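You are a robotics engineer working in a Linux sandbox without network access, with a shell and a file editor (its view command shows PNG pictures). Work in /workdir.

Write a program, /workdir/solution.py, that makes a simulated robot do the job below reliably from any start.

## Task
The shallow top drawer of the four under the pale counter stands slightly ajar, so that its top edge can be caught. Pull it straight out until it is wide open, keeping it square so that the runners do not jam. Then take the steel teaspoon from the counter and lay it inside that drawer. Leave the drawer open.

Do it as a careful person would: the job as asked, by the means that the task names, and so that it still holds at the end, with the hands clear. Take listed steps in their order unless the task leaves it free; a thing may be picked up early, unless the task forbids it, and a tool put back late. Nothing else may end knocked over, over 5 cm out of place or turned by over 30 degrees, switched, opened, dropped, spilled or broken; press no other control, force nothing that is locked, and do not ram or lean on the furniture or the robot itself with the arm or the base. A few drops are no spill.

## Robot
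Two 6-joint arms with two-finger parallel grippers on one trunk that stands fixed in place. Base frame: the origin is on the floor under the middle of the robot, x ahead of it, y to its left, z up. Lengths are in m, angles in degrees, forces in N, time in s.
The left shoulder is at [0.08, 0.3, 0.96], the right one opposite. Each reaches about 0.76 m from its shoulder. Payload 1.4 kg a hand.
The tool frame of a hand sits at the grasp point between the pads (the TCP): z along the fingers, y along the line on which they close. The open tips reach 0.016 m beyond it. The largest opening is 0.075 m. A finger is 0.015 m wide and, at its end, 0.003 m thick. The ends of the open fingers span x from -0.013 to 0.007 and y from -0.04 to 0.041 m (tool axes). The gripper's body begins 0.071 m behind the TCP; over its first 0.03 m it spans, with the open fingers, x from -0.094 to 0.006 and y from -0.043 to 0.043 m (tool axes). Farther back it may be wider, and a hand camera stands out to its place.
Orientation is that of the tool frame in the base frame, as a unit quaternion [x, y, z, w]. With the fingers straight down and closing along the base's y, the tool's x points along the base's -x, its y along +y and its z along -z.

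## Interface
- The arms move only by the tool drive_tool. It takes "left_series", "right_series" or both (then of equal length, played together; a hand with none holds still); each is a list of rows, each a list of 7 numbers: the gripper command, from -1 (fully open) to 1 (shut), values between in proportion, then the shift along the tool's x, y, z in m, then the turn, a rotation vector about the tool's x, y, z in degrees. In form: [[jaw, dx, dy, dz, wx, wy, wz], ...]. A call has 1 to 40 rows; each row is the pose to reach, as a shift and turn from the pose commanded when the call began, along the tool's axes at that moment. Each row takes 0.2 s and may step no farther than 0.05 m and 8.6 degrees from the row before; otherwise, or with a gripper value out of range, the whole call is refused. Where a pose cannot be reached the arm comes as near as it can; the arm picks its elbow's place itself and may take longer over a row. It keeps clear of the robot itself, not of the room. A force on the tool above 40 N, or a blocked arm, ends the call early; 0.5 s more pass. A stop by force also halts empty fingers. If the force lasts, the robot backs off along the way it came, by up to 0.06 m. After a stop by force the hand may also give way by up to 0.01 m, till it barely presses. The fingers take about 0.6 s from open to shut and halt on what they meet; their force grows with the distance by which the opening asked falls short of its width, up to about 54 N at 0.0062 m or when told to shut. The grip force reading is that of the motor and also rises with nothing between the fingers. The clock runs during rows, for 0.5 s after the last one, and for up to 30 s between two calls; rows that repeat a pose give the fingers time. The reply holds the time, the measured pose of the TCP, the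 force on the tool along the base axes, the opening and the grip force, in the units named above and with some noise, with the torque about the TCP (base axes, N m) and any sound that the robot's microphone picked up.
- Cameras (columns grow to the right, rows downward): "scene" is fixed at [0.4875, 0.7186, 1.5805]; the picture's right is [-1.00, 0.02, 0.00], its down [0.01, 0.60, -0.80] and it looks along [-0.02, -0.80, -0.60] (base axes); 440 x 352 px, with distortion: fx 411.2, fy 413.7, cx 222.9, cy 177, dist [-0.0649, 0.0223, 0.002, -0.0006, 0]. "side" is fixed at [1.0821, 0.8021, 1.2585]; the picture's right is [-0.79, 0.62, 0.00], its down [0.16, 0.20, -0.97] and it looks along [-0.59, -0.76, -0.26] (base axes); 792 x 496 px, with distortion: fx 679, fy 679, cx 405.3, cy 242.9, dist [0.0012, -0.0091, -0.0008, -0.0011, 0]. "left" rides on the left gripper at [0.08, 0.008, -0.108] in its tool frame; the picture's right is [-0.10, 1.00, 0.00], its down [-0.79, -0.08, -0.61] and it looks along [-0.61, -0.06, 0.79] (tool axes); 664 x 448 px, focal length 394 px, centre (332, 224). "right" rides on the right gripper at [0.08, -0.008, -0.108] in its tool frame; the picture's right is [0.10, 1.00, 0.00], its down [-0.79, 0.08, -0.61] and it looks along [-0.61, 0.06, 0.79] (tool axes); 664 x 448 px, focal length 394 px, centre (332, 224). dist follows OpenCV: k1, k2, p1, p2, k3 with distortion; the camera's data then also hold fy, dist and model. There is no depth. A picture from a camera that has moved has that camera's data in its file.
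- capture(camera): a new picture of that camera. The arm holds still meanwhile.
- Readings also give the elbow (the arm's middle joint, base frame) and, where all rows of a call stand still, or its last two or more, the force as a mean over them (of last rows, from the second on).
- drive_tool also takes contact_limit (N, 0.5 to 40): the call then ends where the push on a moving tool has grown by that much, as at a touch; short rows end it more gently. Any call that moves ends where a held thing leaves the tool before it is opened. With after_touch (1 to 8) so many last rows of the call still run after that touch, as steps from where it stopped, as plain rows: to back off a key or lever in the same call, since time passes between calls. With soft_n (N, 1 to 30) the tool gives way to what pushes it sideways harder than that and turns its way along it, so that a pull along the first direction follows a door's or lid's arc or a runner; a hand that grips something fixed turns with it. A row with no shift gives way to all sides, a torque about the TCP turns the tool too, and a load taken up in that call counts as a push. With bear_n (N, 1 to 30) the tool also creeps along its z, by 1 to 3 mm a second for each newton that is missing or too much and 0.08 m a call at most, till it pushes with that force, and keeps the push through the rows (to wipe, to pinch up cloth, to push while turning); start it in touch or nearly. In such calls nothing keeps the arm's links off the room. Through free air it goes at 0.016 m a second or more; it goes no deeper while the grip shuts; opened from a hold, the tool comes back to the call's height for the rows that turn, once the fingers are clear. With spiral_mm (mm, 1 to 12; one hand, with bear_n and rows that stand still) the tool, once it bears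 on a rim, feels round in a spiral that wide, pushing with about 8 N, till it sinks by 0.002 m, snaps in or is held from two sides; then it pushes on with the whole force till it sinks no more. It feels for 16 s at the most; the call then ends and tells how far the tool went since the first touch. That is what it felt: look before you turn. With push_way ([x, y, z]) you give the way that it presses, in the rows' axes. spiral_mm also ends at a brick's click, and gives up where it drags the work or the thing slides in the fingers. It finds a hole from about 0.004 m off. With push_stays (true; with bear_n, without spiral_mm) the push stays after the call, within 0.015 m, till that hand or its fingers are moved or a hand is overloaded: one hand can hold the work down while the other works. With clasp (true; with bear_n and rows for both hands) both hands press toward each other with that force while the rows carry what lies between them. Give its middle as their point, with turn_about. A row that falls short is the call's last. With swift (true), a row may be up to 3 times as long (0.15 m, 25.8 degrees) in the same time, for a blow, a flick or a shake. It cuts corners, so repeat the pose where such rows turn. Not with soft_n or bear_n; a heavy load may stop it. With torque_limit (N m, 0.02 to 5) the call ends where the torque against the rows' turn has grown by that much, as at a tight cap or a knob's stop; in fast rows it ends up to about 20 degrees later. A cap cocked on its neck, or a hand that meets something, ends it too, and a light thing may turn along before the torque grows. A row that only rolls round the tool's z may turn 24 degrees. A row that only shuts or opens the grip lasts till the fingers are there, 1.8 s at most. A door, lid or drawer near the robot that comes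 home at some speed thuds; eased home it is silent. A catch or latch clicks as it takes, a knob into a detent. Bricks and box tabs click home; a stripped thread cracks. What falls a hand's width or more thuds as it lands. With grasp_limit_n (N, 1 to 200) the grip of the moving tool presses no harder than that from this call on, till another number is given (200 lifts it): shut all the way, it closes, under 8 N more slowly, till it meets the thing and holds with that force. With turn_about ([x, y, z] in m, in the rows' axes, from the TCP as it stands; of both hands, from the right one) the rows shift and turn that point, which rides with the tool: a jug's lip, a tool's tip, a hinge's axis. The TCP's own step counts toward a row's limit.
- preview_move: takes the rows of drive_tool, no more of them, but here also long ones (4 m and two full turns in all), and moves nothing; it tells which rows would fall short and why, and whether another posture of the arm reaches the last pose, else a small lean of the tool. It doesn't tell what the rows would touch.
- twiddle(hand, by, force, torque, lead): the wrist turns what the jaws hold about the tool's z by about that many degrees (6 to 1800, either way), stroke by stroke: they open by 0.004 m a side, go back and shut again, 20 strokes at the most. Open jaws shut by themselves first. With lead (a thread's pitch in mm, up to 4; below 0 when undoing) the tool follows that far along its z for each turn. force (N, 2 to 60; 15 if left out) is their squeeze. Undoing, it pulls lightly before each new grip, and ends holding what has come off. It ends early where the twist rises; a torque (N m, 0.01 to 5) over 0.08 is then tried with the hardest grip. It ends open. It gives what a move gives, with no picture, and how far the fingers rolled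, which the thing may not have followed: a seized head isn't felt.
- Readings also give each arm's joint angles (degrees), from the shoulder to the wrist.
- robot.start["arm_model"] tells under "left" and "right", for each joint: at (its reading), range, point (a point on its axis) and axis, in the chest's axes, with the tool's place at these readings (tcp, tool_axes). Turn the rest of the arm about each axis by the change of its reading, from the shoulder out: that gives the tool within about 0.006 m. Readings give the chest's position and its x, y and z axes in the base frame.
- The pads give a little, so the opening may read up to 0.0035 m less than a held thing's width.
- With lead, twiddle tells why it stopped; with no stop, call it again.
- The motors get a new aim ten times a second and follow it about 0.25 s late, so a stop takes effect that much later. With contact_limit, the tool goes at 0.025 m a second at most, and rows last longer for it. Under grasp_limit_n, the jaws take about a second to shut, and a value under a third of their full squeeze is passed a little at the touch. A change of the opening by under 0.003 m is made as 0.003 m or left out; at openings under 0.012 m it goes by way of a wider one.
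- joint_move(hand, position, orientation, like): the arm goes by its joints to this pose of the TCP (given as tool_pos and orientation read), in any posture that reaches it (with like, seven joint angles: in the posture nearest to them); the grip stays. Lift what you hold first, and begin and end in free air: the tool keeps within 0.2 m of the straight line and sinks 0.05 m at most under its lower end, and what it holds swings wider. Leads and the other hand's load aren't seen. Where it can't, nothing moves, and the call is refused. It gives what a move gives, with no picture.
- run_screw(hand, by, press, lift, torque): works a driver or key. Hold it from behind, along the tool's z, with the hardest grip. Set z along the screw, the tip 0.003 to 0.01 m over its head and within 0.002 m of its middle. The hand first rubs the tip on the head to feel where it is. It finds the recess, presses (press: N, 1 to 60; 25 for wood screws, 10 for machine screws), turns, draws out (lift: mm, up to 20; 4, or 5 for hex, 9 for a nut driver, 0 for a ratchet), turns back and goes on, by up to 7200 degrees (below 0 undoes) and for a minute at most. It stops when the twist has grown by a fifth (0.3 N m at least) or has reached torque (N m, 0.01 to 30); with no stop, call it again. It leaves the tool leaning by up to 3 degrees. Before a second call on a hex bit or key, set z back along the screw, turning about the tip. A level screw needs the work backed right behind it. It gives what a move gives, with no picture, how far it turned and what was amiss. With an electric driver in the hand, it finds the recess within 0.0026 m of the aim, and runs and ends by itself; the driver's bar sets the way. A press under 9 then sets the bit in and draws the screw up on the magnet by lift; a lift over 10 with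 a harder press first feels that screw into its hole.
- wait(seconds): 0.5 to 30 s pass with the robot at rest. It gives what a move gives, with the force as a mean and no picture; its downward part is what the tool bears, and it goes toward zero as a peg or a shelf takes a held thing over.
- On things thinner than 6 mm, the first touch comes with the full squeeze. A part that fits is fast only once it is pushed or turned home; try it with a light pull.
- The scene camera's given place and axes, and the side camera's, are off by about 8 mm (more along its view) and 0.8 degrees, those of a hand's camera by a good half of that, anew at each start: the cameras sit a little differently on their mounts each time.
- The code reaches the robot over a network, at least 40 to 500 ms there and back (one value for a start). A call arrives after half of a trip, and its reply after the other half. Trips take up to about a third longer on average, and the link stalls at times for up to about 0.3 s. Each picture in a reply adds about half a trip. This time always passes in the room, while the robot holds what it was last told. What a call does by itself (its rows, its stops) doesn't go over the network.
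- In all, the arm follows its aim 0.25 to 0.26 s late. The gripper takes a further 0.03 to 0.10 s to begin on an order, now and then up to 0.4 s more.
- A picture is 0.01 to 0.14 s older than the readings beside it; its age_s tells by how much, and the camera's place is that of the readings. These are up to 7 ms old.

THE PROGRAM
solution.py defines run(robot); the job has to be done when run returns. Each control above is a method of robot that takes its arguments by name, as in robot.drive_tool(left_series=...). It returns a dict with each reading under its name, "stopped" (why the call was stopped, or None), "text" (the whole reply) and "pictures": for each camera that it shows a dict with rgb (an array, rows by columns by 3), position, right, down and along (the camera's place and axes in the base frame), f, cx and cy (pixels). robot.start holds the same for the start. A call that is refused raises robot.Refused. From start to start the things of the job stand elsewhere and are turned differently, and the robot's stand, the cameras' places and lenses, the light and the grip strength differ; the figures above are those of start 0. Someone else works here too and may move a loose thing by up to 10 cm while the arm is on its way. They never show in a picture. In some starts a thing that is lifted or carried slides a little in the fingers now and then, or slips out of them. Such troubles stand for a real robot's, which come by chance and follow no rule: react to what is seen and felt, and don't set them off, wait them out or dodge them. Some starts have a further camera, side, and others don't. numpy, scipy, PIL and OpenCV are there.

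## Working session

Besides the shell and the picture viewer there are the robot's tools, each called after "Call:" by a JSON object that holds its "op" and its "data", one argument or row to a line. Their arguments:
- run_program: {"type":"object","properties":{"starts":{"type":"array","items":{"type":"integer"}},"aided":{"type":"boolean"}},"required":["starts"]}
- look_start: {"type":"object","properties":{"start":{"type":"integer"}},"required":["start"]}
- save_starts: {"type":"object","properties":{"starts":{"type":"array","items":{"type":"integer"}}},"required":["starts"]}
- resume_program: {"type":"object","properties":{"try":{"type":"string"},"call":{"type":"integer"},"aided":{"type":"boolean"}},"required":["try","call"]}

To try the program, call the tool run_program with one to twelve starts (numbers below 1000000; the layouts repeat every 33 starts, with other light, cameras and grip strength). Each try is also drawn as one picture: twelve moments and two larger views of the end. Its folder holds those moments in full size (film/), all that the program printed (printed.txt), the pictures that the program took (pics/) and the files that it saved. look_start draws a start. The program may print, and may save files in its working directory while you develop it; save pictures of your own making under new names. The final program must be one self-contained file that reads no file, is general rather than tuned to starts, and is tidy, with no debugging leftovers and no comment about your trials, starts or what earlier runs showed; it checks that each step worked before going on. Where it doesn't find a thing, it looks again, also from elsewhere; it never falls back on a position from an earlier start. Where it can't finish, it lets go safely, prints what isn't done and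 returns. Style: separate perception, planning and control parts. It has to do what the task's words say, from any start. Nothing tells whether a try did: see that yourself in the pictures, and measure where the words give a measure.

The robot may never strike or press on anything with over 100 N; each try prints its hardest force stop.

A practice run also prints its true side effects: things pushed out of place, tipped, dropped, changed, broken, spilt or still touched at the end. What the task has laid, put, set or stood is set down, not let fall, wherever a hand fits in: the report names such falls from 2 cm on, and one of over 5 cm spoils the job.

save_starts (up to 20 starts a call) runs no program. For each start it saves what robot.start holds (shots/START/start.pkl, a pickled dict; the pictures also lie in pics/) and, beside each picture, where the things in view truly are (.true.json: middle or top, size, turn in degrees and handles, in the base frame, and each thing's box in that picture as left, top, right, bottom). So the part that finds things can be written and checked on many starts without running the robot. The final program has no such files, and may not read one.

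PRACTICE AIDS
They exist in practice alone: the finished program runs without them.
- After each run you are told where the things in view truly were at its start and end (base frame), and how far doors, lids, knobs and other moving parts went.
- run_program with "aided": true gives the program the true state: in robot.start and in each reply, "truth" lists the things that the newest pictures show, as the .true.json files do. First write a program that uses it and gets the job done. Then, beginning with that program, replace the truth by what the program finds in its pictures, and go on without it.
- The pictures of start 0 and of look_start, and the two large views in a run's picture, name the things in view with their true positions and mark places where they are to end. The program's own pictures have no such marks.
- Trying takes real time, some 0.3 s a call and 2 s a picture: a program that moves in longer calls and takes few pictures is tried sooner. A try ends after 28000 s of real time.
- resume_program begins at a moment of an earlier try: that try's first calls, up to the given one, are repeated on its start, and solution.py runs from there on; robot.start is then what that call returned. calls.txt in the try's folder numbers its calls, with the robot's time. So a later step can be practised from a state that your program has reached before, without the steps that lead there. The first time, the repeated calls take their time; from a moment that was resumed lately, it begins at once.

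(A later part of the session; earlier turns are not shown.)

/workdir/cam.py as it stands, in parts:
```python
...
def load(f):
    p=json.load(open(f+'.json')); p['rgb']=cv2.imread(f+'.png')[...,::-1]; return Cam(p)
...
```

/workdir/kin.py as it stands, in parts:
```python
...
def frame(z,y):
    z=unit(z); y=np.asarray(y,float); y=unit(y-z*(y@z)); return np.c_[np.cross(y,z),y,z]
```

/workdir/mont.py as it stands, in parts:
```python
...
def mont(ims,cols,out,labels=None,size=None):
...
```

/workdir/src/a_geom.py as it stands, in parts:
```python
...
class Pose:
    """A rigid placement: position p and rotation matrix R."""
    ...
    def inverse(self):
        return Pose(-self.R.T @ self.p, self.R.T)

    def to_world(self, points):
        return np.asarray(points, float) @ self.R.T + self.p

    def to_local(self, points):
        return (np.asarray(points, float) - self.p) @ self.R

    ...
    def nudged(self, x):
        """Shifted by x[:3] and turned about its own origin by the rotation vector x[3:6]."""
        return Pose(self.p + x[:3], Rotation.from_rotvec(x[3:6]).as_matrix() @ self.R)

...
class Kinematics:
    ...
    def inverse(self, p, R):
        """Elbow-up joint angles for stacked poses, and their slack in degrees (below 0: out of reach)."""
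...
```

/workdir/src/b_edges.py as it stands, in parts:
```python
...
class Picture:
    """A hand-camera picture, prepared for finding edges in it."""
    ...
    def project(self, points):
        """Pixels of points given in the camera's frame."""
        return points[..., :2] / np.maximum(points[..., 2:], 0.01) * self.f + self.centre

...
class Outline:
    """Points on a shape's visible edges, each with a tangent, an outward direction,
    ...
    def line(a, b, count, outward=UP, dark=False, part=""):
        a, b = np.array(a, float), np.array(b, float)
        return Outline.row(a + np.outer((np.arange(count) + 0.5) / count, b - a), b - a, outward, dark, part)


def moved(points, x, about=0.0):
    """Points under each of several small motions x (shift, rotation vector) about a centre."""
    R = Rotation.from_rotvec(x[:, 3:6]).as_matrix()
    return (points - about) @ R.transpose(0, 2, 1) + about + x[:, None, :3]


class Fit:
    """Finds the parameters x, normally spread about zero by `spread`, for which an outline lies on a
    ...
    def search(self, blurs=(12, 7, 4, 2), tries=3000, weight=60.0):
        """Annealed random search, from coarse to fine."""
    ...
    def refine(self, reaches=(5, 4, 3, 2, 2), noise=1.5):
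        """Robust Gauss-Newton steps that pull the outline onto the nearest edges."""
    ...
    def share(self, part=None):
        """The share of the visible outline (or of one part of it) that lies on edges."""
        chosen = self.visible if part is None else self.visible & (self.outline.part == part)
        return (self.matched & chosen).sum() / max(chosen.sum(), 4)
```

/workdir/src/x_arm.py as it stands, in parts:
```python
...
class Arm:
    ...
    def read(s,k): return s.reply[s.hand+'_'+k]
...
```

```bash
cd /workdir; cat e3.py; cat t4.py; cat dbg.py mont.py showlog.py cam.py
```

```text
def run(robot):
    L=Arm(robot,'left');R=Arm(robot,'right')
    h=np.array(truth(robot.start,'top tea counter drawer')['handles'][0]); sp=truth(robot.start,'teaspoon')
    R.shift([0,0,.09]); 
    R.swing(Pose([.33,-.25,1.12],tool_axes(0,25))); R.shot('r0')
    for o in (.04,0,.075): R.grip(o); R.shot('r_grip')
    for p,t in (([.35,-.05,1.05],(5,25)),([.42,.0,1.0],(-10,25)),([.40,.0,1.0],(0,25,0,-50)),([.40,.0,1.0],(0,25,0,50)),([.5,0,.96],(0,25,15,0)),([.45,0,.96],(0,45)),([.35,-.05,1.05],(5,25))):
        if p[1]==-.05 and R.pose.p[1]<-.2: L.swing(Pose([.3,.4,1.0],tool_axes(10,10)))
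        R.swing(Pose(p,tool_axes(*t))); R.shot('r_stack')
    R.swing(Pose([.33,-.3,1.12],tool_axes(0,30)))
    L.swing(Pose([.38,.24,1.05],tool_axes(-30,28))); L.shot('survey')
    for o in (.04,0,.075): L.grip(o); L.shot('l_grip')
    G=Pose(h-U*.004,tool_axes(-45,78,0,90))
    L.swing(G.shifted(-G.R[:,2]*.16),'far'); L.shot('far')
    L.line(G.shifted(-G.R[:,2]*.10),'mid'); L.shot('mid')
    L.line(G.shifted(-G.R[:,2]*.05),'near'); L.shot('near')
    L.line(G,'at',step=.015); L.shot('at')
    L.grip(0)
    L.shift(U*.25,'pull',step=.015,soft_n=6); r=L.shot('pull'); print(truth(r,'top tea counter drawer'))
    L.grip(.075); L.shift(-L.pose.R[:,2]*.04,'back')
    h=np.array(truth(L.shot('back'),'top tea counter drawer')['handles'][0])
    L.shift(UP*.13)
    T=Pose(h-U*.049+UP*.05,tool_axes(-45,20,0,90))
    L.swing(T.shifted(UP*.07)); L.shot('above')
    L.line(T,'down',step=.015); L.shot('down'); L.grip(0); L.shot('edge')
    L.shift(U*.14,'pull',step=.015,soft_n=6); print(truth(L.shot('pull2'),'top tea counter drawer'))
    for k in range(3):
        L.shift(U*.02,'stop',step=.005,contact_limit=10); print(truth(L.reply,'top tea counter drawer'))
        if L.reply['stopped']: break
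    L.grip(.075); L.shift(UP*.08); L.shot('up')
    L.swing(Pose([.25,.45,1.1],tool_axes(20,20)))
    L.shot('scene','scene');L.shot('side','side')
    for p,t in (([.33,-.3,1.15],(0,30)),([.36,-.2,1.15],(10,30)),([.33,-.36,1.15],(-15,25))):
        R.swing(Pose(p,tool_axes(*t))); R.shot('r_over')
    c=np.array(sp['centre']);az=azimuth(c-R.kin.base)
    for t,z,back in ((25,.14,.14),(25,.09,.09),(30,.05,.06),(35,.03,.05)):
        if R.swing(Pose(c+UP*z-heading(az)*back,tool_axes(az,t))): R.shot('spoon')
for f in ('src/a_geom.py','src/b_edges.py','dbg.py'): exec(open(f).read())
OUT=np.array([[.006,.0018,.016],[.006,.0068,-.011],[.006,.0215,-.044]])
INN=np.array([[.005,0,.017],[-.005,0,.018],[-.027,0,-.009],[-.042,0,-.03]])
def outline(half,OUT=OUT,INN=INN):
    rows=[]
    for s in (-1,1):
        o=(OUT+[0,half,0])*[1,s,1];i=(INN+[0,half,0])*[1,s,1]
        for a,b,n in ((o[0],o[1],10),(o[1],o[2],10)): rows.append(Outline.line(a,b,n,[0,s,0],True,'o'))
        for a,b,n in ((i[0],i[1],4),(i[1],i[2],10),(i[2],i[3],8)): rows.append(Outline.line(a,b,n,[0,-s,0],True,'i'))
        rows.append(Outline.line(o[0],i[0],2,[0,0,1],True,'t'))
    return Outline(rows)
ims=[];D=[]
for s in range(33):
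    d=start(s)
    for h in HANDS:
        p=Picture(d['pictures'][h]);M=toolpose(d,h).inverse()@p.camera
        t=time.time()
        f=Fit(p,outline(d[h+'_opening']/2),lambda P,x,M=M:moved(M.to_local(P),x,M.to_local([0,0,0])),[.005,.005,.009,.008,.008,.008]).search(tries=1000).refine()
        print(s,h,(f.x[:3]*1e3).round(1),np.degrees(f.x[3:]).round(2),round(f.share(),2),round(time.time()-t,2))
        if s<6: ims.append(draw(f)[150:,60:620])
        here,n=f.normals(f.x);off,found=f.offsets(here,n,4)
        D.append((M,d[h+'_opening']/2,here+off[:,None]*n,n,found,f.x))
pickle.dump([(m.p,m.R,*r) for m,*r in D],open('fing.pkl','wb'))
mont(ims,3,'v/a.png')
import pickle,json,glob,time,os,sys
from mont import mont
np.set_printoptions(precision=4,suppress=True,linewidth=170)
def draw(fit,k=1,gain=None,im=None):
    p=fit.picture
    if im is None:
        g=gain or 110/np.median(p.rgb)
        im=cv2.resize(np.clip(p.rgb[...,::-1]*g,0,255).astype(np.uint8),None,fx=k,fy=k,interpolation=cv2.INTER_CUBIC)
    for q,m,v in zip(fit.pixels(fit.x)[0],fit.matched,fit.visible):
        if v: cv2.circle(im,(int((q[0]+.5)*k*4-2),int((q[1]+.5)*k*4-2)),5,(0,255,0) if m else (0,0,255),-1,cv2.LINE_AA,2)
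    return im
def start(s): return pickle.load(open(f'shots/{s}/start.pkl','rb'))
def toolpose(d,h): return Pose(d[h+'_tool_pos'],Rotation.from_quat(d[h+'_orientation']).as_matrix())
import cv2,numpy as np,sys
def mont(ims,cols,out,labels=None,size=None):
    if size: ims=[cv2.resize(i,size,interpolation=cv2.INTER_AREA if i.shape[1]>size[0] else cv2.INTER_CUBIC) for i in ims]
    h=max(i.shape[0] for i in ims);w=max(i.shape[1] for i in ims)
    rows=(len(ims)+cols-1)//cols
    M=np.zeros((rows*h,cols*w,3),np.uint8)
    for k,i in enumerate(ims):
        i=i.copy()
        if i.ndim==2: i=cv2.cvtColor(i,cv2.COLOR_GRAY2BGR)
        if labels: cv2.putText(i,str(labels[k]),(4,16),0,0.55,(0,255,255),2)
        M[k//cols*h:k//cols*h+i.shape[0],k%cols*w:k%cols*w+i.shape[1]]=i
    cv2.imwrite(out,M)
import pickle,sys
from mont import *
L=pickle.load(open(sys.argv[1]+'/log.pkl','rb'))
idx=eval(sys.argv[2]) if len(sys.argv)>2 else range(len(L))
cols=int(sys.argv[3]) if len(sys.argv)>3 else 3
k=float(sys.argv[4]) if len(sys.argv)>4 else 1
print([(i,l['tag']) for i,l in enumerate(L)])
mont([L[i]['pic']['rgb'][...,::-1] for i in idx],cols,'v/a.png',[f"{i} {L[i]['tag']}" for i in idx],size=(int(664*k),int(448*k)))
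import numpy as np,cv2,json
class Cam:
    def __init__(s,p):
        s.c=np.array(p['position'],float); M=np.array([p['right'],p['down'],p['along']],float)
        a,_,b=np.linalg.svd(M); s.M=a@b
        s.K=np.array([[p['f'],0,p['cx']],[0,p.get('fy',p['f']),p['cy']],[0,0,1.]]); s.d=np.array(p.get('dist',[0]*5),float)
        s.img=p.get('rgb')
    def proj(s,P):
        P=np.atleast_2d(P); q=(P-s.c)@s.M.T
        return cv2.projectPoints(q,np.zeros(3),np.zeros(3),s.K,s.d)[0][:,0]
    def ray(s,px):
        n=cv2.undistortPoints(np.array(px,float).reshape(-1,1,2),s.K,s.d)[:,0]
        r=np.c_[n,np.ones(len(n))]@s.M
        return r/np.linalg.norm(r,axis=1,keepdims=True)
def load(f):
    p=json.load(open(f+'.json')); p['rgb']=cv2.imread(f+'.png')[...,::-1]; return Cam(p)
def zoom(img,x0,y0,x1,y1,k=4,gain=1.0,step=10):
    z=cv2.resize(np.clip(img[y0:y1,x0:x1]*gain,0,255).astype(np.uint8),None,fx=k,fy=k,interpolation=cv2.INTER_CUBIC)[...,::-1].copy()
    for x in range((x0+step-1)//step*step,x1,step):
        X=int((x-x0+.5)*k); cv2.line(z,(X,0),(X,6),(0,255,255),1)
        if x%(2*step)==0: cv2.putText(z,str(x),(X-12,18),0,.35,(0,255,255),1)
    for y in range((y0+step-1)//step*step,y1,step):
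        Y=int((y-y0+.5)*k); cv2.line(z,(0,Y),(6,Y),(0,255,255),1)
        if y%(2*step)==0: cv2.putText(z,str(y),(8,Y+4),0,.35,(0,255,255),1)
    return z
```

View /workdir/start0/pics/000_side.png

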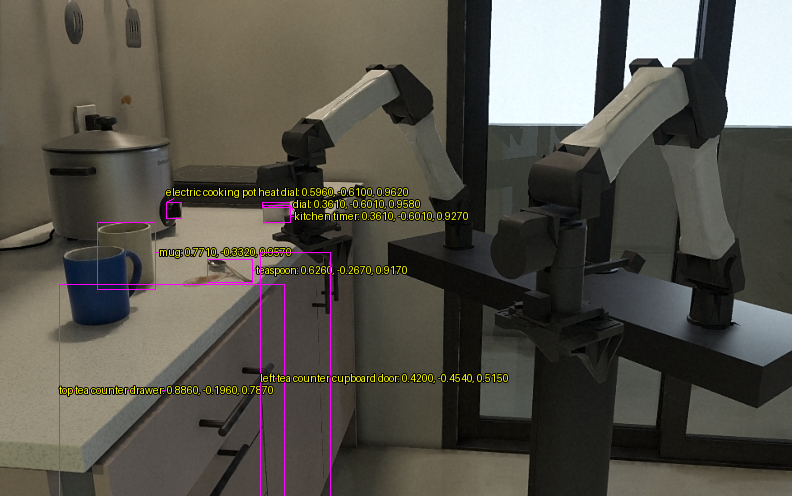

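```bash
cd /workdir; python showlog.py runs/005_start5 "[0,4,5,6,7,11,15,16,17,18,19,20]" 3 0.8; cat shots/0/pics/000_side.true.json | head -c 3500; cat runs/005_start5/printed.txt | tail -40
```

```text
[(0, 'r0'), (1, 'r_grip'), (2, 'r_grip'), (3, 'r_grip'), (4, 'r_stack'), (5, 'r_stack'), (6, 'r_stack'), (7, 'r_stack'), (8, 'r_stack'), (9, 'r_stack'), (10, 'r_stack'), (11, 'survey'), (12, 'l_grip'), (13, 'l_grip'), (14, 'l_grip'), (15, 'far'), (16, 'mid'), (17, 'near'), (18, 'at'), (19, 'pull'), (20, 'back'), (21, 'above'), (22, 'down'), (23, 'edge'), (24, 'pull2'), (25, 'up'), (26, 'scene'), (27, 'side'), (28, 'r_over'), (29, 'r_over'), (30, 'r_over'), (31, 'spoon'), (32, 'spoon')]
{"time_s": 0.0, "things": [{"name": "top tea counter drawer", "centre": [0.886, -0.196, 0.787], "handles": [[0.713, -0.023, 0.805]], "moves": "slides", "axis": [-0.71, 0.71, 0.0], "now": 0.05, "shut_open": [0.0, 0.475], "box": [59, 284, 284, 500]}, {"name": "teaspoon", "centre": [0.626, -0.267, 0.917], "size": [0.14, 0.029, 0.014], "yaw": -86.0, "tilt": 0, "foot_top_z": [0.91, 0.924], "handles": [[0.624, -0.247, 0.917]], "box": [207, 259, 252, 282]}, {"name": "kitchen timer", "centre": [0.361, -0.601, 0.927], "size": [0.062, 0.062, 0.034], "yaw": -135.0, "tilt": 0, "foot_top_z": [0.91, 0.944], "box": [263, 205, 290, 222]}, {"name": "dial", "centre": [0.361, -0.601, 0.958], "moves": "turns", "axis": [0.0, 0.0, -1.0], "pivot": [0.361, -0.601, 0.949], "now": 0.0, "shut_open": [0.0, 355.0], "box": [262, 202, 289, 207]}, {"name": "electric cooking pot heat dial", "centre": [0.596, -0.61, 0.962], "handles": [[0.597, -0.611, 0.962]], "moves": "turns", "axis": [-0.71, 0.71, 0.0], "pivot": [0.603, -0.617, 0.962], "now": 210.0, "shut_open": [210.0, 0.0], "box": [166, 202, 181, 218]}, {"name": "mug",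 "centre": [0.771, -0.332, 0.957], "size": [0.116, 0.078, 0.095], "yaw": -115.0, "tilt": 0, "foot_top_z": [0.91, 1.005], "handles": [[0.748, -0.381, 0.965]], "box": [97, 222, 155, 289]}, {"name": "left tea counter cupboard door", "centre": [0.42, -0.454, 0.515], "handles": [[0.266, -0.542, 0.756]], "moves": "turns", "axis": [0.0, 0.0, -1.0], "pivot": [0.568, -0.293, 0.514], "now": 0.0, "shut_open": [0.0, 94.0], "box": [260, 252, 330, 500]}]}r  t 22.3 at [0.3982 0.002  0.9985] err [-1.8  2.  -1.5] [-0.4  0.2  1. ] F [5.8, 9.0, 3.6] op 0.0749 0.1 None 
r  t 24.9 at [0.4999 0.0006 0.9708] err [-0.1  0.6 10.8] [ 0.8 -1.1 -0.4] F [-0.6, 0.9, 1.0] op 0.0749 0.0 None 
r  t 26.9 at [ 0.4517 -0.0008  0.9493] err [  1.7  -0.8 -10.7] [-0.5  1.5 -0.3] F [6.0, 5.5, 1.0] op 0.0749 0.1 None 
r  t 29.1 at [ 0.3494 -0.0491  1.0486] err [-0.6  0.9 -1.4] [-0.4 -0.6  0.5] F [3.0, 3.5, 0.6] op 0.0749 0.1 None 
r  t 32.1 at [ 0.3305 -0.3034  1.1222] err [ 0.5 -3.4  2.2] [ 0.7 -0.4 -0. ] F [2.6, 0.7, 3.7] op 0.0749 0.1 None 
l  t 34.4 at [0.3772 0.2429 1.0441] err [-2.8  2.9 -5.9] [0.1 1.1 0.7] F [-2.8, 1.1, -3.3] op 0.0751 0.0 None 
l grip t 36.0 at [0.3777 0.2425 1.0443] err [ 0.5 -0.4  0.2] [-0.1 -0.1 -0.2] F [0.0, 0.2, -0.9] op 0.04 0.1 None 
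l grip t 37.8 at [0.378  0.2424 1.0444] err [ 0.3 -0.1  0.1] [-0.  -0.1  0. ] F [0.9, 0.2, -0.9] op 0.0 39.6 None 
l grip t 39.6 at [0.3792 0.242  1.0465] err [ 1.2 -0.4  2.1] [-0.4 -0.3 -0.1] F [-2.2, -0.3, -2.4] op 0.0743 0.0 None 
l far t 44.5 at [0.5721 0.1189 0.8471] err [ 1.9 -1.   8.9] [-0.3 -0.8 -0. ] F [3.1, 0.7, -1.8] op 0.0743 0.0 None 
l mid t 46.1 at [0.6094 0.0781 0.8273] err [-2.3 -0.2  1.5] [ 0.  -1.2 -0.9] F [-2.4, 3.0, 4.1] op 0.0743 0.1 None 
l near t 47.5 at [0.6448 0.0424 0.8154] err [-1.4 -1.4  0. ] [0.2 0.2 0.2] F [-6.4, 3.3, 3.8] op 0.0743 0.1 None 
l at t 49.3 at [0.6832 0.0093 0.8067] err [2.4 0.1 1.7] [0.2 0.2 0.2] F [-8.4, 4.5, 5.2] op 0.0743 0.0 None 
l grip t 51.1 at [0.6863 0.0074 0.8164] err [ 3.1 -1.9  9.7] [ 0.6 -2.4 -0.5] F [0.3, 0.6, 1.8] op 0.0104 51.4 None 
l pull t 55.2 at [0.5119 0.1851 0.8142] err [ 2.4  0.9 -2.2] [ 1.  -0.3  1.1] F [5.3, -0.6, -0.2] op 0.0104 51.1 None 
{'name': 'top tea counter drawer', 'centre': [0.677, 0.013, 0.787], 'handles': [[0.504, 0.186, 0.805]], 'moves': 'slides', 'axis': [-0.71, 0.71, 0.0], 'now': 0.2965, 'shut_open': [0.0, 0.475]}
l grip t 57.2 at [0.512  0.1849 0.8141] err [ 0.1 -0.2 -0.1] [0.3 0.  0.1] F [-0.5, -1.1, 1.2] op 0.0745 0.1 None {'left hand out of reach, approached as far as the arm can': 'row 1 (row 1: joint 4 at its end (1 is at the shoulder); short by 0.0 m and 4.0 degrees)'}
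l back t 58.1 at [0.5119 0.1847 0.8143] err [ 28.3 -27.2  -7.9] [ 0.  -0.1 -0.1] F [0.8, 0.3, -1.7] op 0.0745 0.1 None {'left hand out of reach, approached as far as the arm can': 'row 1 (row 1: joint 4 at its end (1 is at the shoulder); short by 0.026 m and 0.0 degrees)'}
l  t 60.3 at [0.5122 0.1865 0.9467] err [0.3 1.8 2.4] [-0.2  0.2  0.7] F [-0.2, -0.4, 2.3] op 0.0745 0.0 None 
UNREACHABLE  [-0.7245] [  18.8984   31.3799   80.0737   50.4487   81.3478 -114.7245]
l down t 63.3 at [0.5392 0.1505 0.8575] err [ 0.6 -0.9  2.5] [-0.4 -0.2 -0.6] F [-8.8, 3.3, 0.5] op 0.0745 0.1 None 
l grip t 65.1 at [0.5406 0.1492 0.8587] err [ 1.4 -1.3  1.2] [-0.1 -0.4 -0.2] F [-3.4, 1.3, 0.4] op 0.0324 50.9 None 
l pull t 66.9 at [0.5164 0.1756 0.8599] err [ 74.8 -72.6   1.2] [-0.6 -2.9 -0.3] F [11.5, -5.8, 0.7] op 0.0326 51.2 None {'left hand out of reach, approached as far as the arm can': 'row 4 (row 4: joint 6 at its end (1 is at the shoulder); short by 0.001 m and 0.0 degrees)'}
{'name': 'top tea counter drawer', 'centre': [0.652, 0.038, 0.787], 'handles': [[0.479, 0.211, 0.805]], 'moves': 'slides', 'axis': [-0.71, 0.71, 0.0], 'now': 0.3316, 'shut_open': [0.0, 0.475]}
l stop t 68.1 at [0.5162 0.1757 0.8596] err [ 13.9 -14.   -0.3] [ 0.1  0.1 -0. ] F [7.8, -4.3, 0.5] op 0.0326 50.7 None {'left hand out of reach, approached as far as the arm can': 'row 1 (row 1: joint 6 at its end (1 is at the shoulder); short by 0.007 m and 0.0 degrees)'}
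{'name': 'top tea counter drawer', 'centre': [0.652, 0.038, 0.787], 'handles': [[0.479, 0.211, 0.805]], 'moves': 'slides', 'axis': [-0.71, 0.71, 0.0], 'now': 0.3316, 'shut_open': [0.0, 0.475]}
l stop t 69.5 at [0.5059 0.1856 0.8598] err [ 3.8 -4.2  0.2] [ 0.3 -0.2  0.2] F [9.8, -3.3, -0.7] op 0.0324 51.0 None {'left hand out of reach, approached as far as the arm can': 'row 4 (row 4: joint 6 at its end (1 is at the shoulder); short by 0.006 m and 1.0 degrees)'}
{'name': 'top tea counter drawer', 'centre': [0.642, 0.048, 0.787], 'handles': [[0.469, 0.221, 0.805]], 'moves': 'slides', 'axis': [-0.71, 0.71, 0.0], 'now': 0.3462, 'shut_open': [0.0, 0.475]}
l stop t 71.2 at [0.4957 0.1954 0.8599] err [ 3.9 -4.3  0.1] [ 0.6 -0.2  0.2] F [9.1, -1.7, -0.3] op 0.0324 51.1 None {'left hand out of reach, approached as far as the arm can': 'row 5 (row 5: joint 6 at its end (1 is at the shoulder); short by 0.006 m and 1.0 degrees)'}
{'name': 'top tea counter drawer', 'centre': [0.632, 0.058, 0.787], 'handles': [[0.459, 0.231, 0.805]], 'moves': 'slides', 'axis': [-0.71, 0.71, 0.0], 'now': 0.36, 'shut_open': [0.0, 0.475]}
l grip t 72.8 at [0.4961 0.1938 0.8597] err [ 0.4 -1.6 -0.2] [ 0.2 -0.2 -0.2] F [1.8, -0.4, 0.1] op 0.0751 0.0 None {'left hand out of reach, approached as far as the arm can': 'row 1 (row 1: joint 6 at its end (1 is at the shoulder); short by 0.0 m and 5.0 degrees)'}
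l  t 73.7 at [0.4961 0.1938 0.8597] err [  0.   0. -80.] [0. 0. 0.] F [2.1, 0.4, 0.0] op 0.0751 0.2 None {'left hand out of reach, approached as far as the arm can': 'row 1 (row 1: joint 6 at its end (1 is at the shoulder); short by 0.031 m and 0.0 degrees)'}
UNREACHABLE  [-1.7563] [-39.5427  -8.3714  83.6851  85.7563  83.4279 -18.4499]
UNREACHABLE  [-0.9324] [ 0.0165 -6.3079 71.3758 84.9324 90.0049  0.0208]
UNREACHABLE  [-1.0749] [19.8473  3.8253 61.4664 85.0749 94.9021  8.5554]
UNREACHABLE  [-7.338] [-12.2143   0.3997  63.2884  91.338   91.1736   2.5315]
UNREACHABLE  [-3.8872] [17.2332 46.1678 20.9452 87.8872 89.9948  0.0023]
UNREACHABLE  [-11.5032] [17.2337 57.3781 13.7663 83.8559 89.9949  0.0027]
r  t 78.8 at [ 0.5844 -0.136   0.9704] err [-5.3 -0.2  3.4] [ 0.3  0.1 -0.4] F [-10.1, -3.4, -3.8] op 0.0749 0.0 None 
r  t 80.2 at [ 0.5979 -0.1319  0.9434] err [-1.3  0.9 -3.6] [-0.4  0.8 -0.1] F [0.5, 0.5, 2.5] op 0.0747 0.1 None 
```

View /workdir/v/a.png

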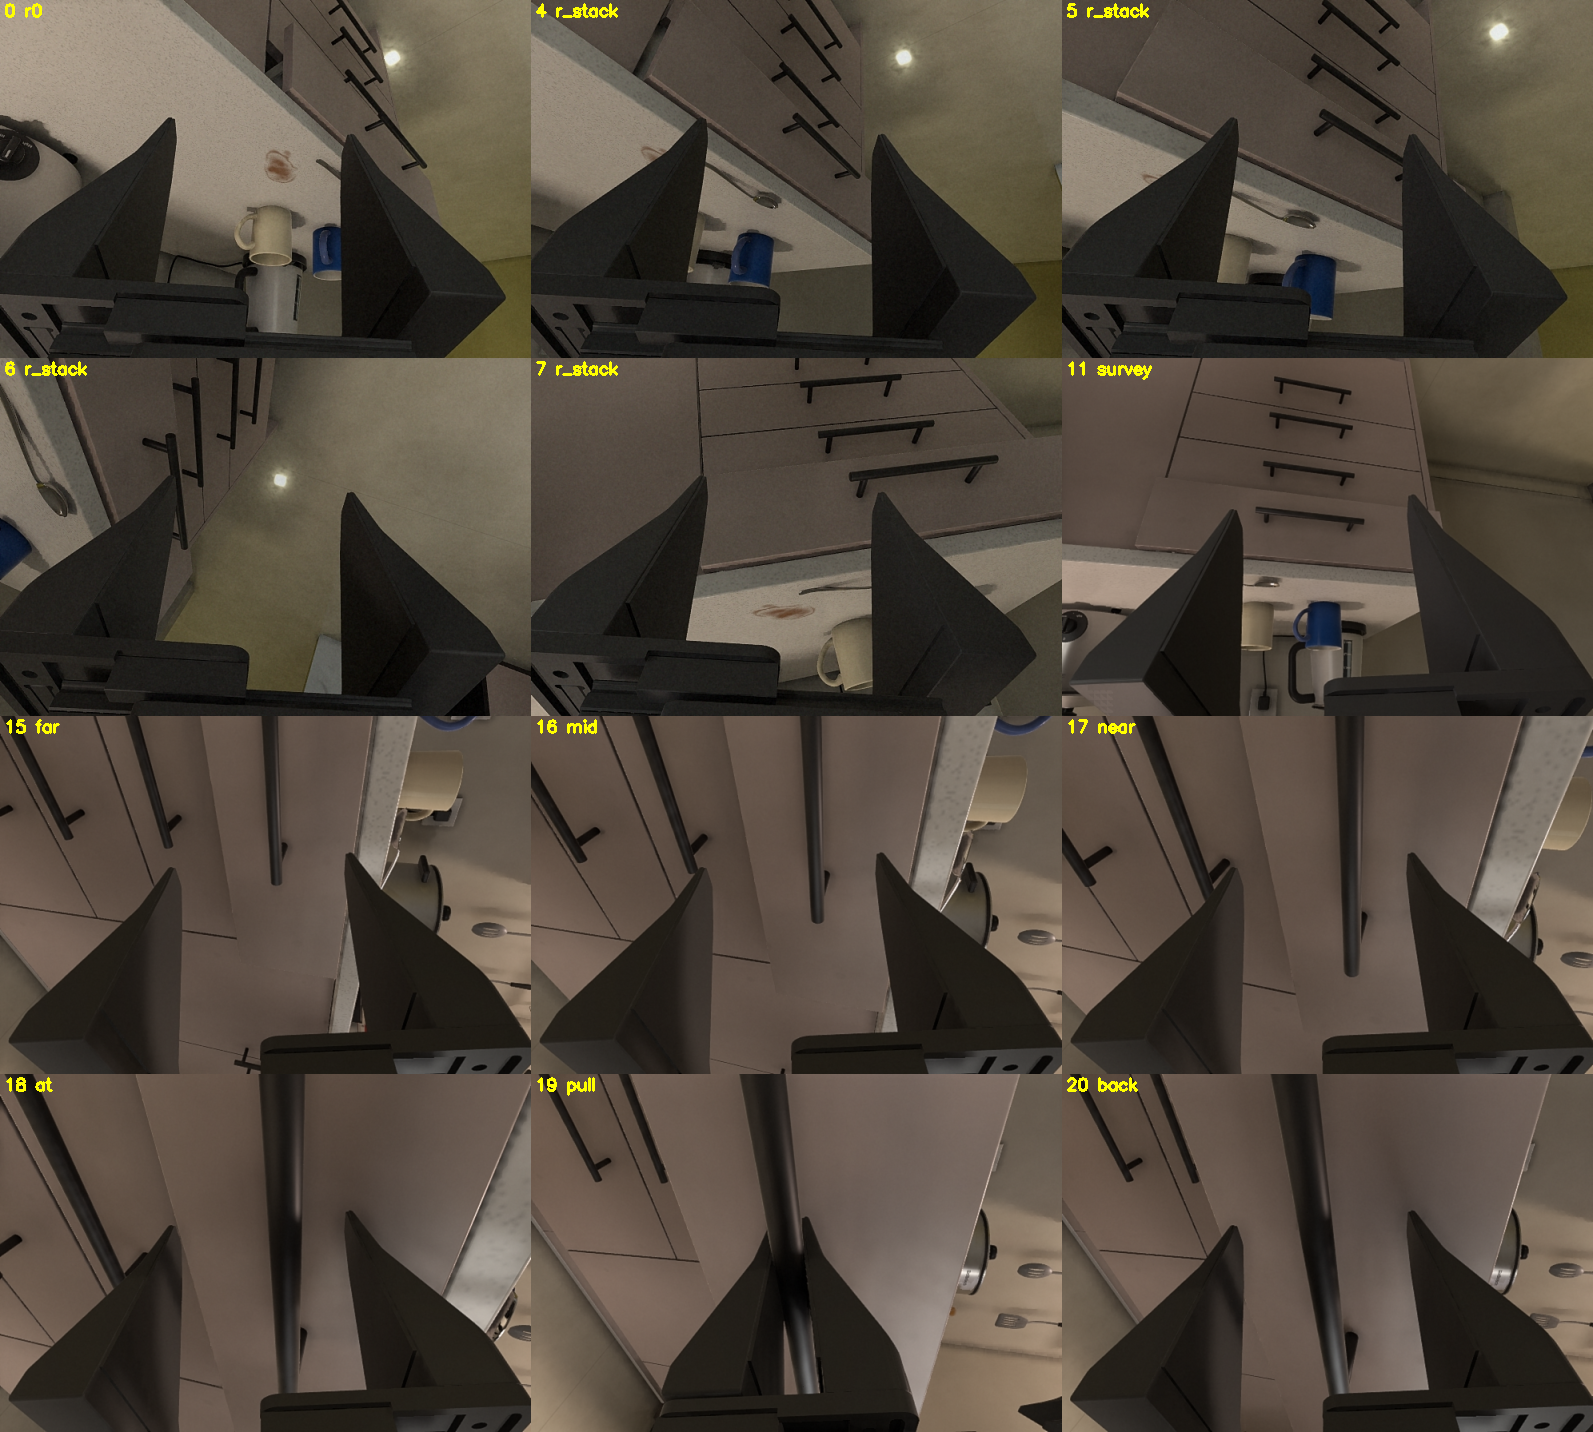

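```bash
cd /workdir; python showlog.py runs/005_start31 "[21,22,24,25,28,29,30,31,32]" 3 0.8; cp v/a.png v/b.png;  python showlog.py runs/005_start12 "[21,22,24,25,28,29,30,31,32]" 3 0.8
```

```text
[(0, 'r0'), (1, 'r_grip'), (2, 'r_grip'), (3, 'r_grip'), (4, 'r_stack'), (5, 'r_stack'), (6, 'r_stack'), (7, 'r_stack'), (8, 'r_stack'), (9, 'r_stack'), (10, 'r_stack'), (11, 'survey'), (12, 'l_grip'), (13, 'l_grip'), (14, 'l_grip'), (15, 'far'), (16, 'mid'), (17, 'near'), (18, 'at'), (19, 'pull'), (20, 'back'), (21, 'above'), (22, 'down'), (23, 'edge'), (24, 'pull2'), (25, 'up'), (26, 'scene'), (27, 'side'), (28, 'r_over'), (29, 'r_over'), (30, 'r_over'), (31, 'spoon'), (32, 'spoon'), (33, 'spoon'), (34, 'spoon')]
[(0, 'r0'), (1, 'r_grip'), (2, 'r_grip'), (3, 'r_grip'), (4, 'r_stack'), (5, 'r_stack'), (6, 'r_stack'), (7, 'r_stack'), (8, 'r_stack'), (9, 'r_stack'), (10, 'r_stack'), (11, 'survey'), (12, 'l_grip'), (13, 'l_grip'), (14, 'l_grip'), (15, 'far'), (16, 'mid'), (17, 'near'), (18, 'at'), (19, 'pull'), (20, 'back'), (21, 'above'), (22, 'down'), (23, 'edge'), (24, 'pull2'), (25, 'up'), (26, 'scene'), (27, 'side'), (28, 'r_over'), (29, 'r_over'), (30, 'r_over'), (31, 'spoon'), (32, 'spoon'), (33, 'spoon'), (34, 'spoon')]
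```

View /workdir/v/a.png

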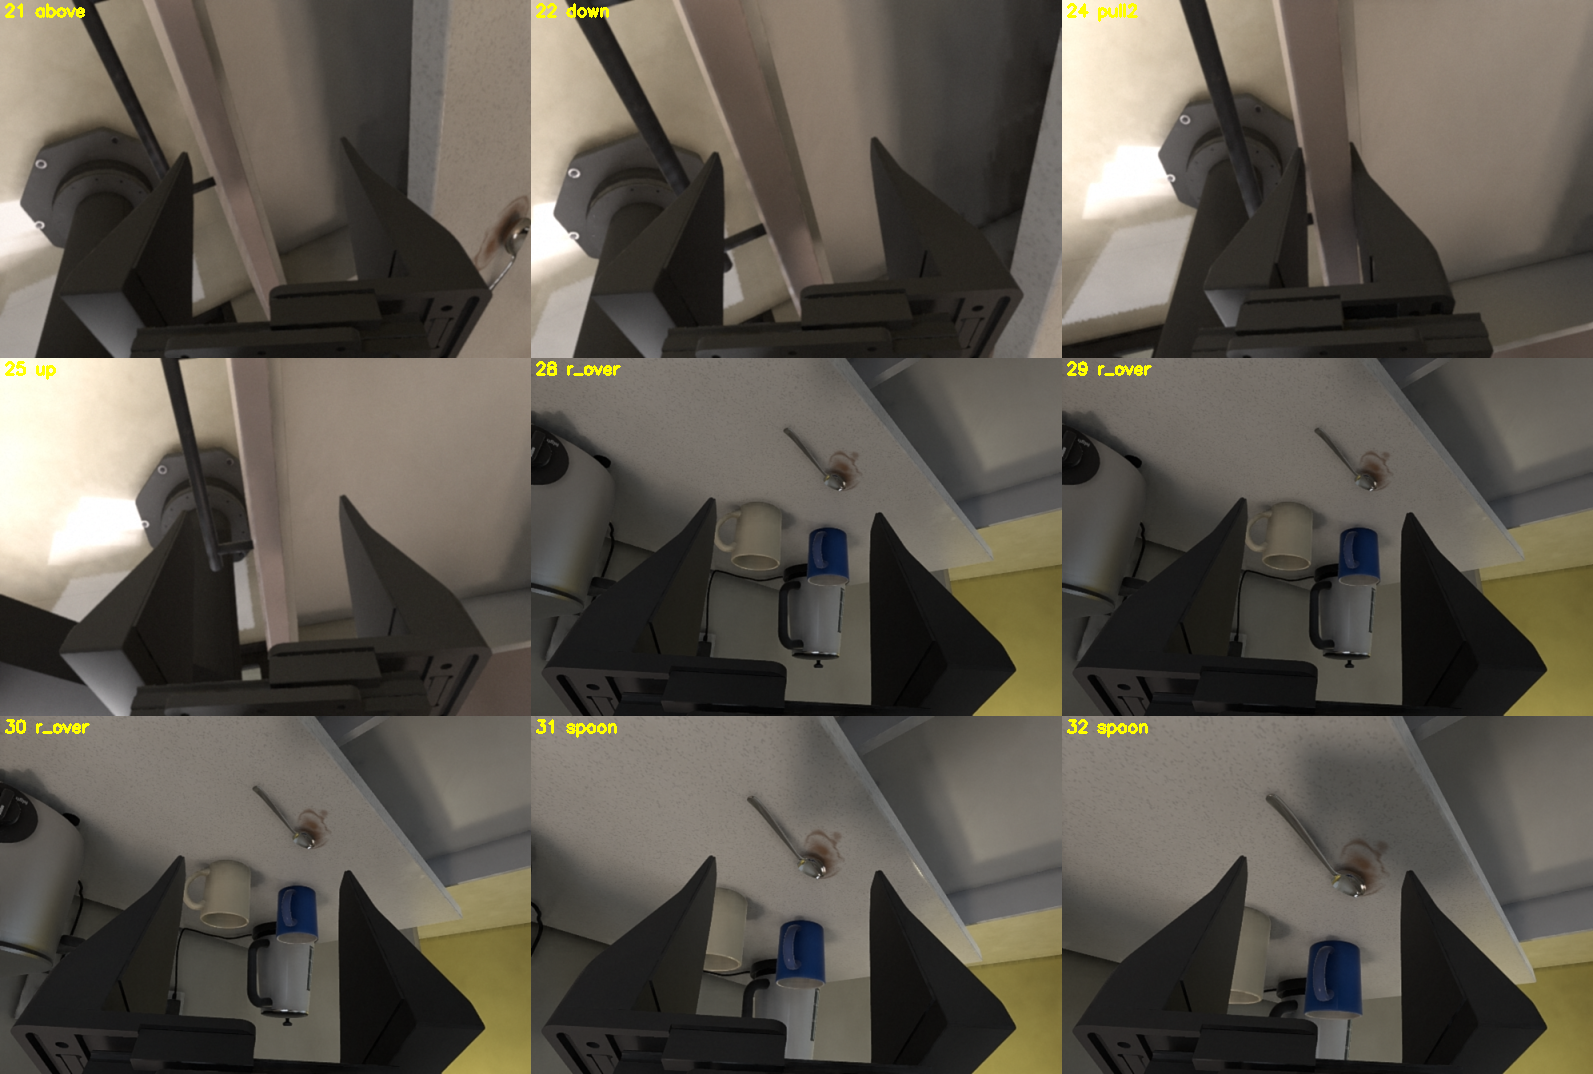

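```bash
cd /workdir; cat > src/c_hand.py <<'EOF'


class Gripper:
    """The shape of a gripper in its tool frame. The fingers' y is counted from the pad outward."""

    WIDEST = 0.075
    OUTER_EDGE = np.array([[0.0064, 0.0023, 0.0153], [0.0064, 0.0071, -0.0118], [0.0064, 0.0203, -0.044]])
    INNER_EDGE = np.array([[0.0054, 0.0002, 0.0164], [-0.006, 0.0002, 0.0172],
                           [-0.0261, 0.0002, -0.009], [-0.0391, 0.0002, -0.03]])
    ROOT = np.array([[0.006, 0.0235, -0.06], [0.006, 0.0, -0.07], [-0.06, 0.0, -0.06]])
    RAIL = np.array([[-0.008, -0.06, -0.068], [-0.008, 0.06, -0.068]])

    @classmethod
    def finger(cls, points, opening, side):
        return (points + [0.0, opening / 2, 0.0]) * [1, side, 1]

    @classmethod
    def outline(cls, opening):
        rows = []
        for side in (-1, 1):
            outer, inner = (cls.finger(edge, opening, side) for edge in (cls.OUTER_EDGE, cls.INNER_EDGE))
            rows += [Outline.line(a, b, 10, [0, side, 0], True) for a, b in zip(outer, outer[1:])]
            rows += [Outline.line(a, b, n, [0, -side, 0], True) for a, b, n in zip(inner, inner[1:], (4, 10, 8))]
            rows.append(Outline.line(outer[0], inner[0], 2, [0, 0, 1], True))
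        return Outline(rows)


class HandCamera:
    """Where a camera really sits on its gripper, measured on the fingers that it sees."""

    SPREAD = np.array([0.005, 0.005, 0.009, 0.008, 0.008, 0.008])

    def __init__(self, picture, tool):
        self.nominal = tool.inverse() @ picture.camera
        self.mount, self.share = self.nominal, 0.0

    def calibrate(self, picture, opening):
        to_camera = self.nominal.inverse()
        fit = Fit(picture, Gripper.outline(opening), lambda P, x: moved(to_camera.to_world(P), x, to_camera.p),
                  self.SPREAD).search(tries=1000).refine()
        if fit.share() > max(self.share, 0.5):
            self.mount, self.share = to_camera.nudged(fit.x).inverse(), fit.share()

    def mask(self, picture, opening):
        """Marks the pixels that the gripper hides."""
        hidden = np.zeros(picture.open.shape, np.uint8)
        corners = np.r_[Gripper.OUTER_EDGE, Gripper.INNER_EDGE, Gripper.ROOT]
        for side in (-1, 1):
            pixels = picture.project(self.mount.to_local(Gripper.finger(corners, opening, side)))
            cv2.fillConvexPoly(hidden, cv2.convexHull(np.int32(pixels)), 1)
        rail = picture.project(self.mount.to_local(Gripper.RAIL))
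        cv2.fillConvexPoly(hidden, np.int32(np.r_[rail, rail[::-1] + [0, 1000]]), 1)
        picture.open = cv2.dilate(hidden, cv2.getStructuringElement(cv2.MORPH_ELLIPSE, (11, 11))) == 0
EOF
cat > t6.py <<'EOF'
for f in ('src/a_geom.py','src/b_edges.py','src/c_hand.py','dbg.py'): exec(open(f).read())
ims=[]
for s in (5,12,31):
    L=pickle.load(open(f'runs/005_start{s}/log.pkl','rb'))
    cams={}
    for i in (0,1,2,11,12,19):
        l=L[i];p=Picture(l['pic']);h=l['hand']
        if h not in cams:
            cams[h]=HandCamera(p,Pose(*l['tool'])); cams[h].calibrate(p,l['opening']); print(cams[h].mount.p,cams[h].share)
        cams[h].mask(p,l['opening'])
        im=np.clip(p.rgb[...,::-1]*110/np.median(p.rgb),0,255).astype(np.uint8)
        e=cv2.morphologyEx(np.uint8(p.open),cv2.MORPH_GRADIENT,np.ones((3,3)))>0
        im[e]=(0,255,0); ims.append(im)
mont(ims[:12],3,'v/a.png',size=(531,358))
EOF
python t6.py
```

```text
[ 0.0715 -0.0053 -0.1057] 1.0
[ 0.0768  0.0103 -0.1012] 1.0
[ 0.0825 -0.0072 -0.1087] 0.9886363636363636
[ 0.0851  0.0091 -0.116 ] 0.9886363636363636
[ 0.0783 -0.0043 -0.1085] 1.0
[ 0.0809  0.0023 -0.1053] 0.9772727272727273
```

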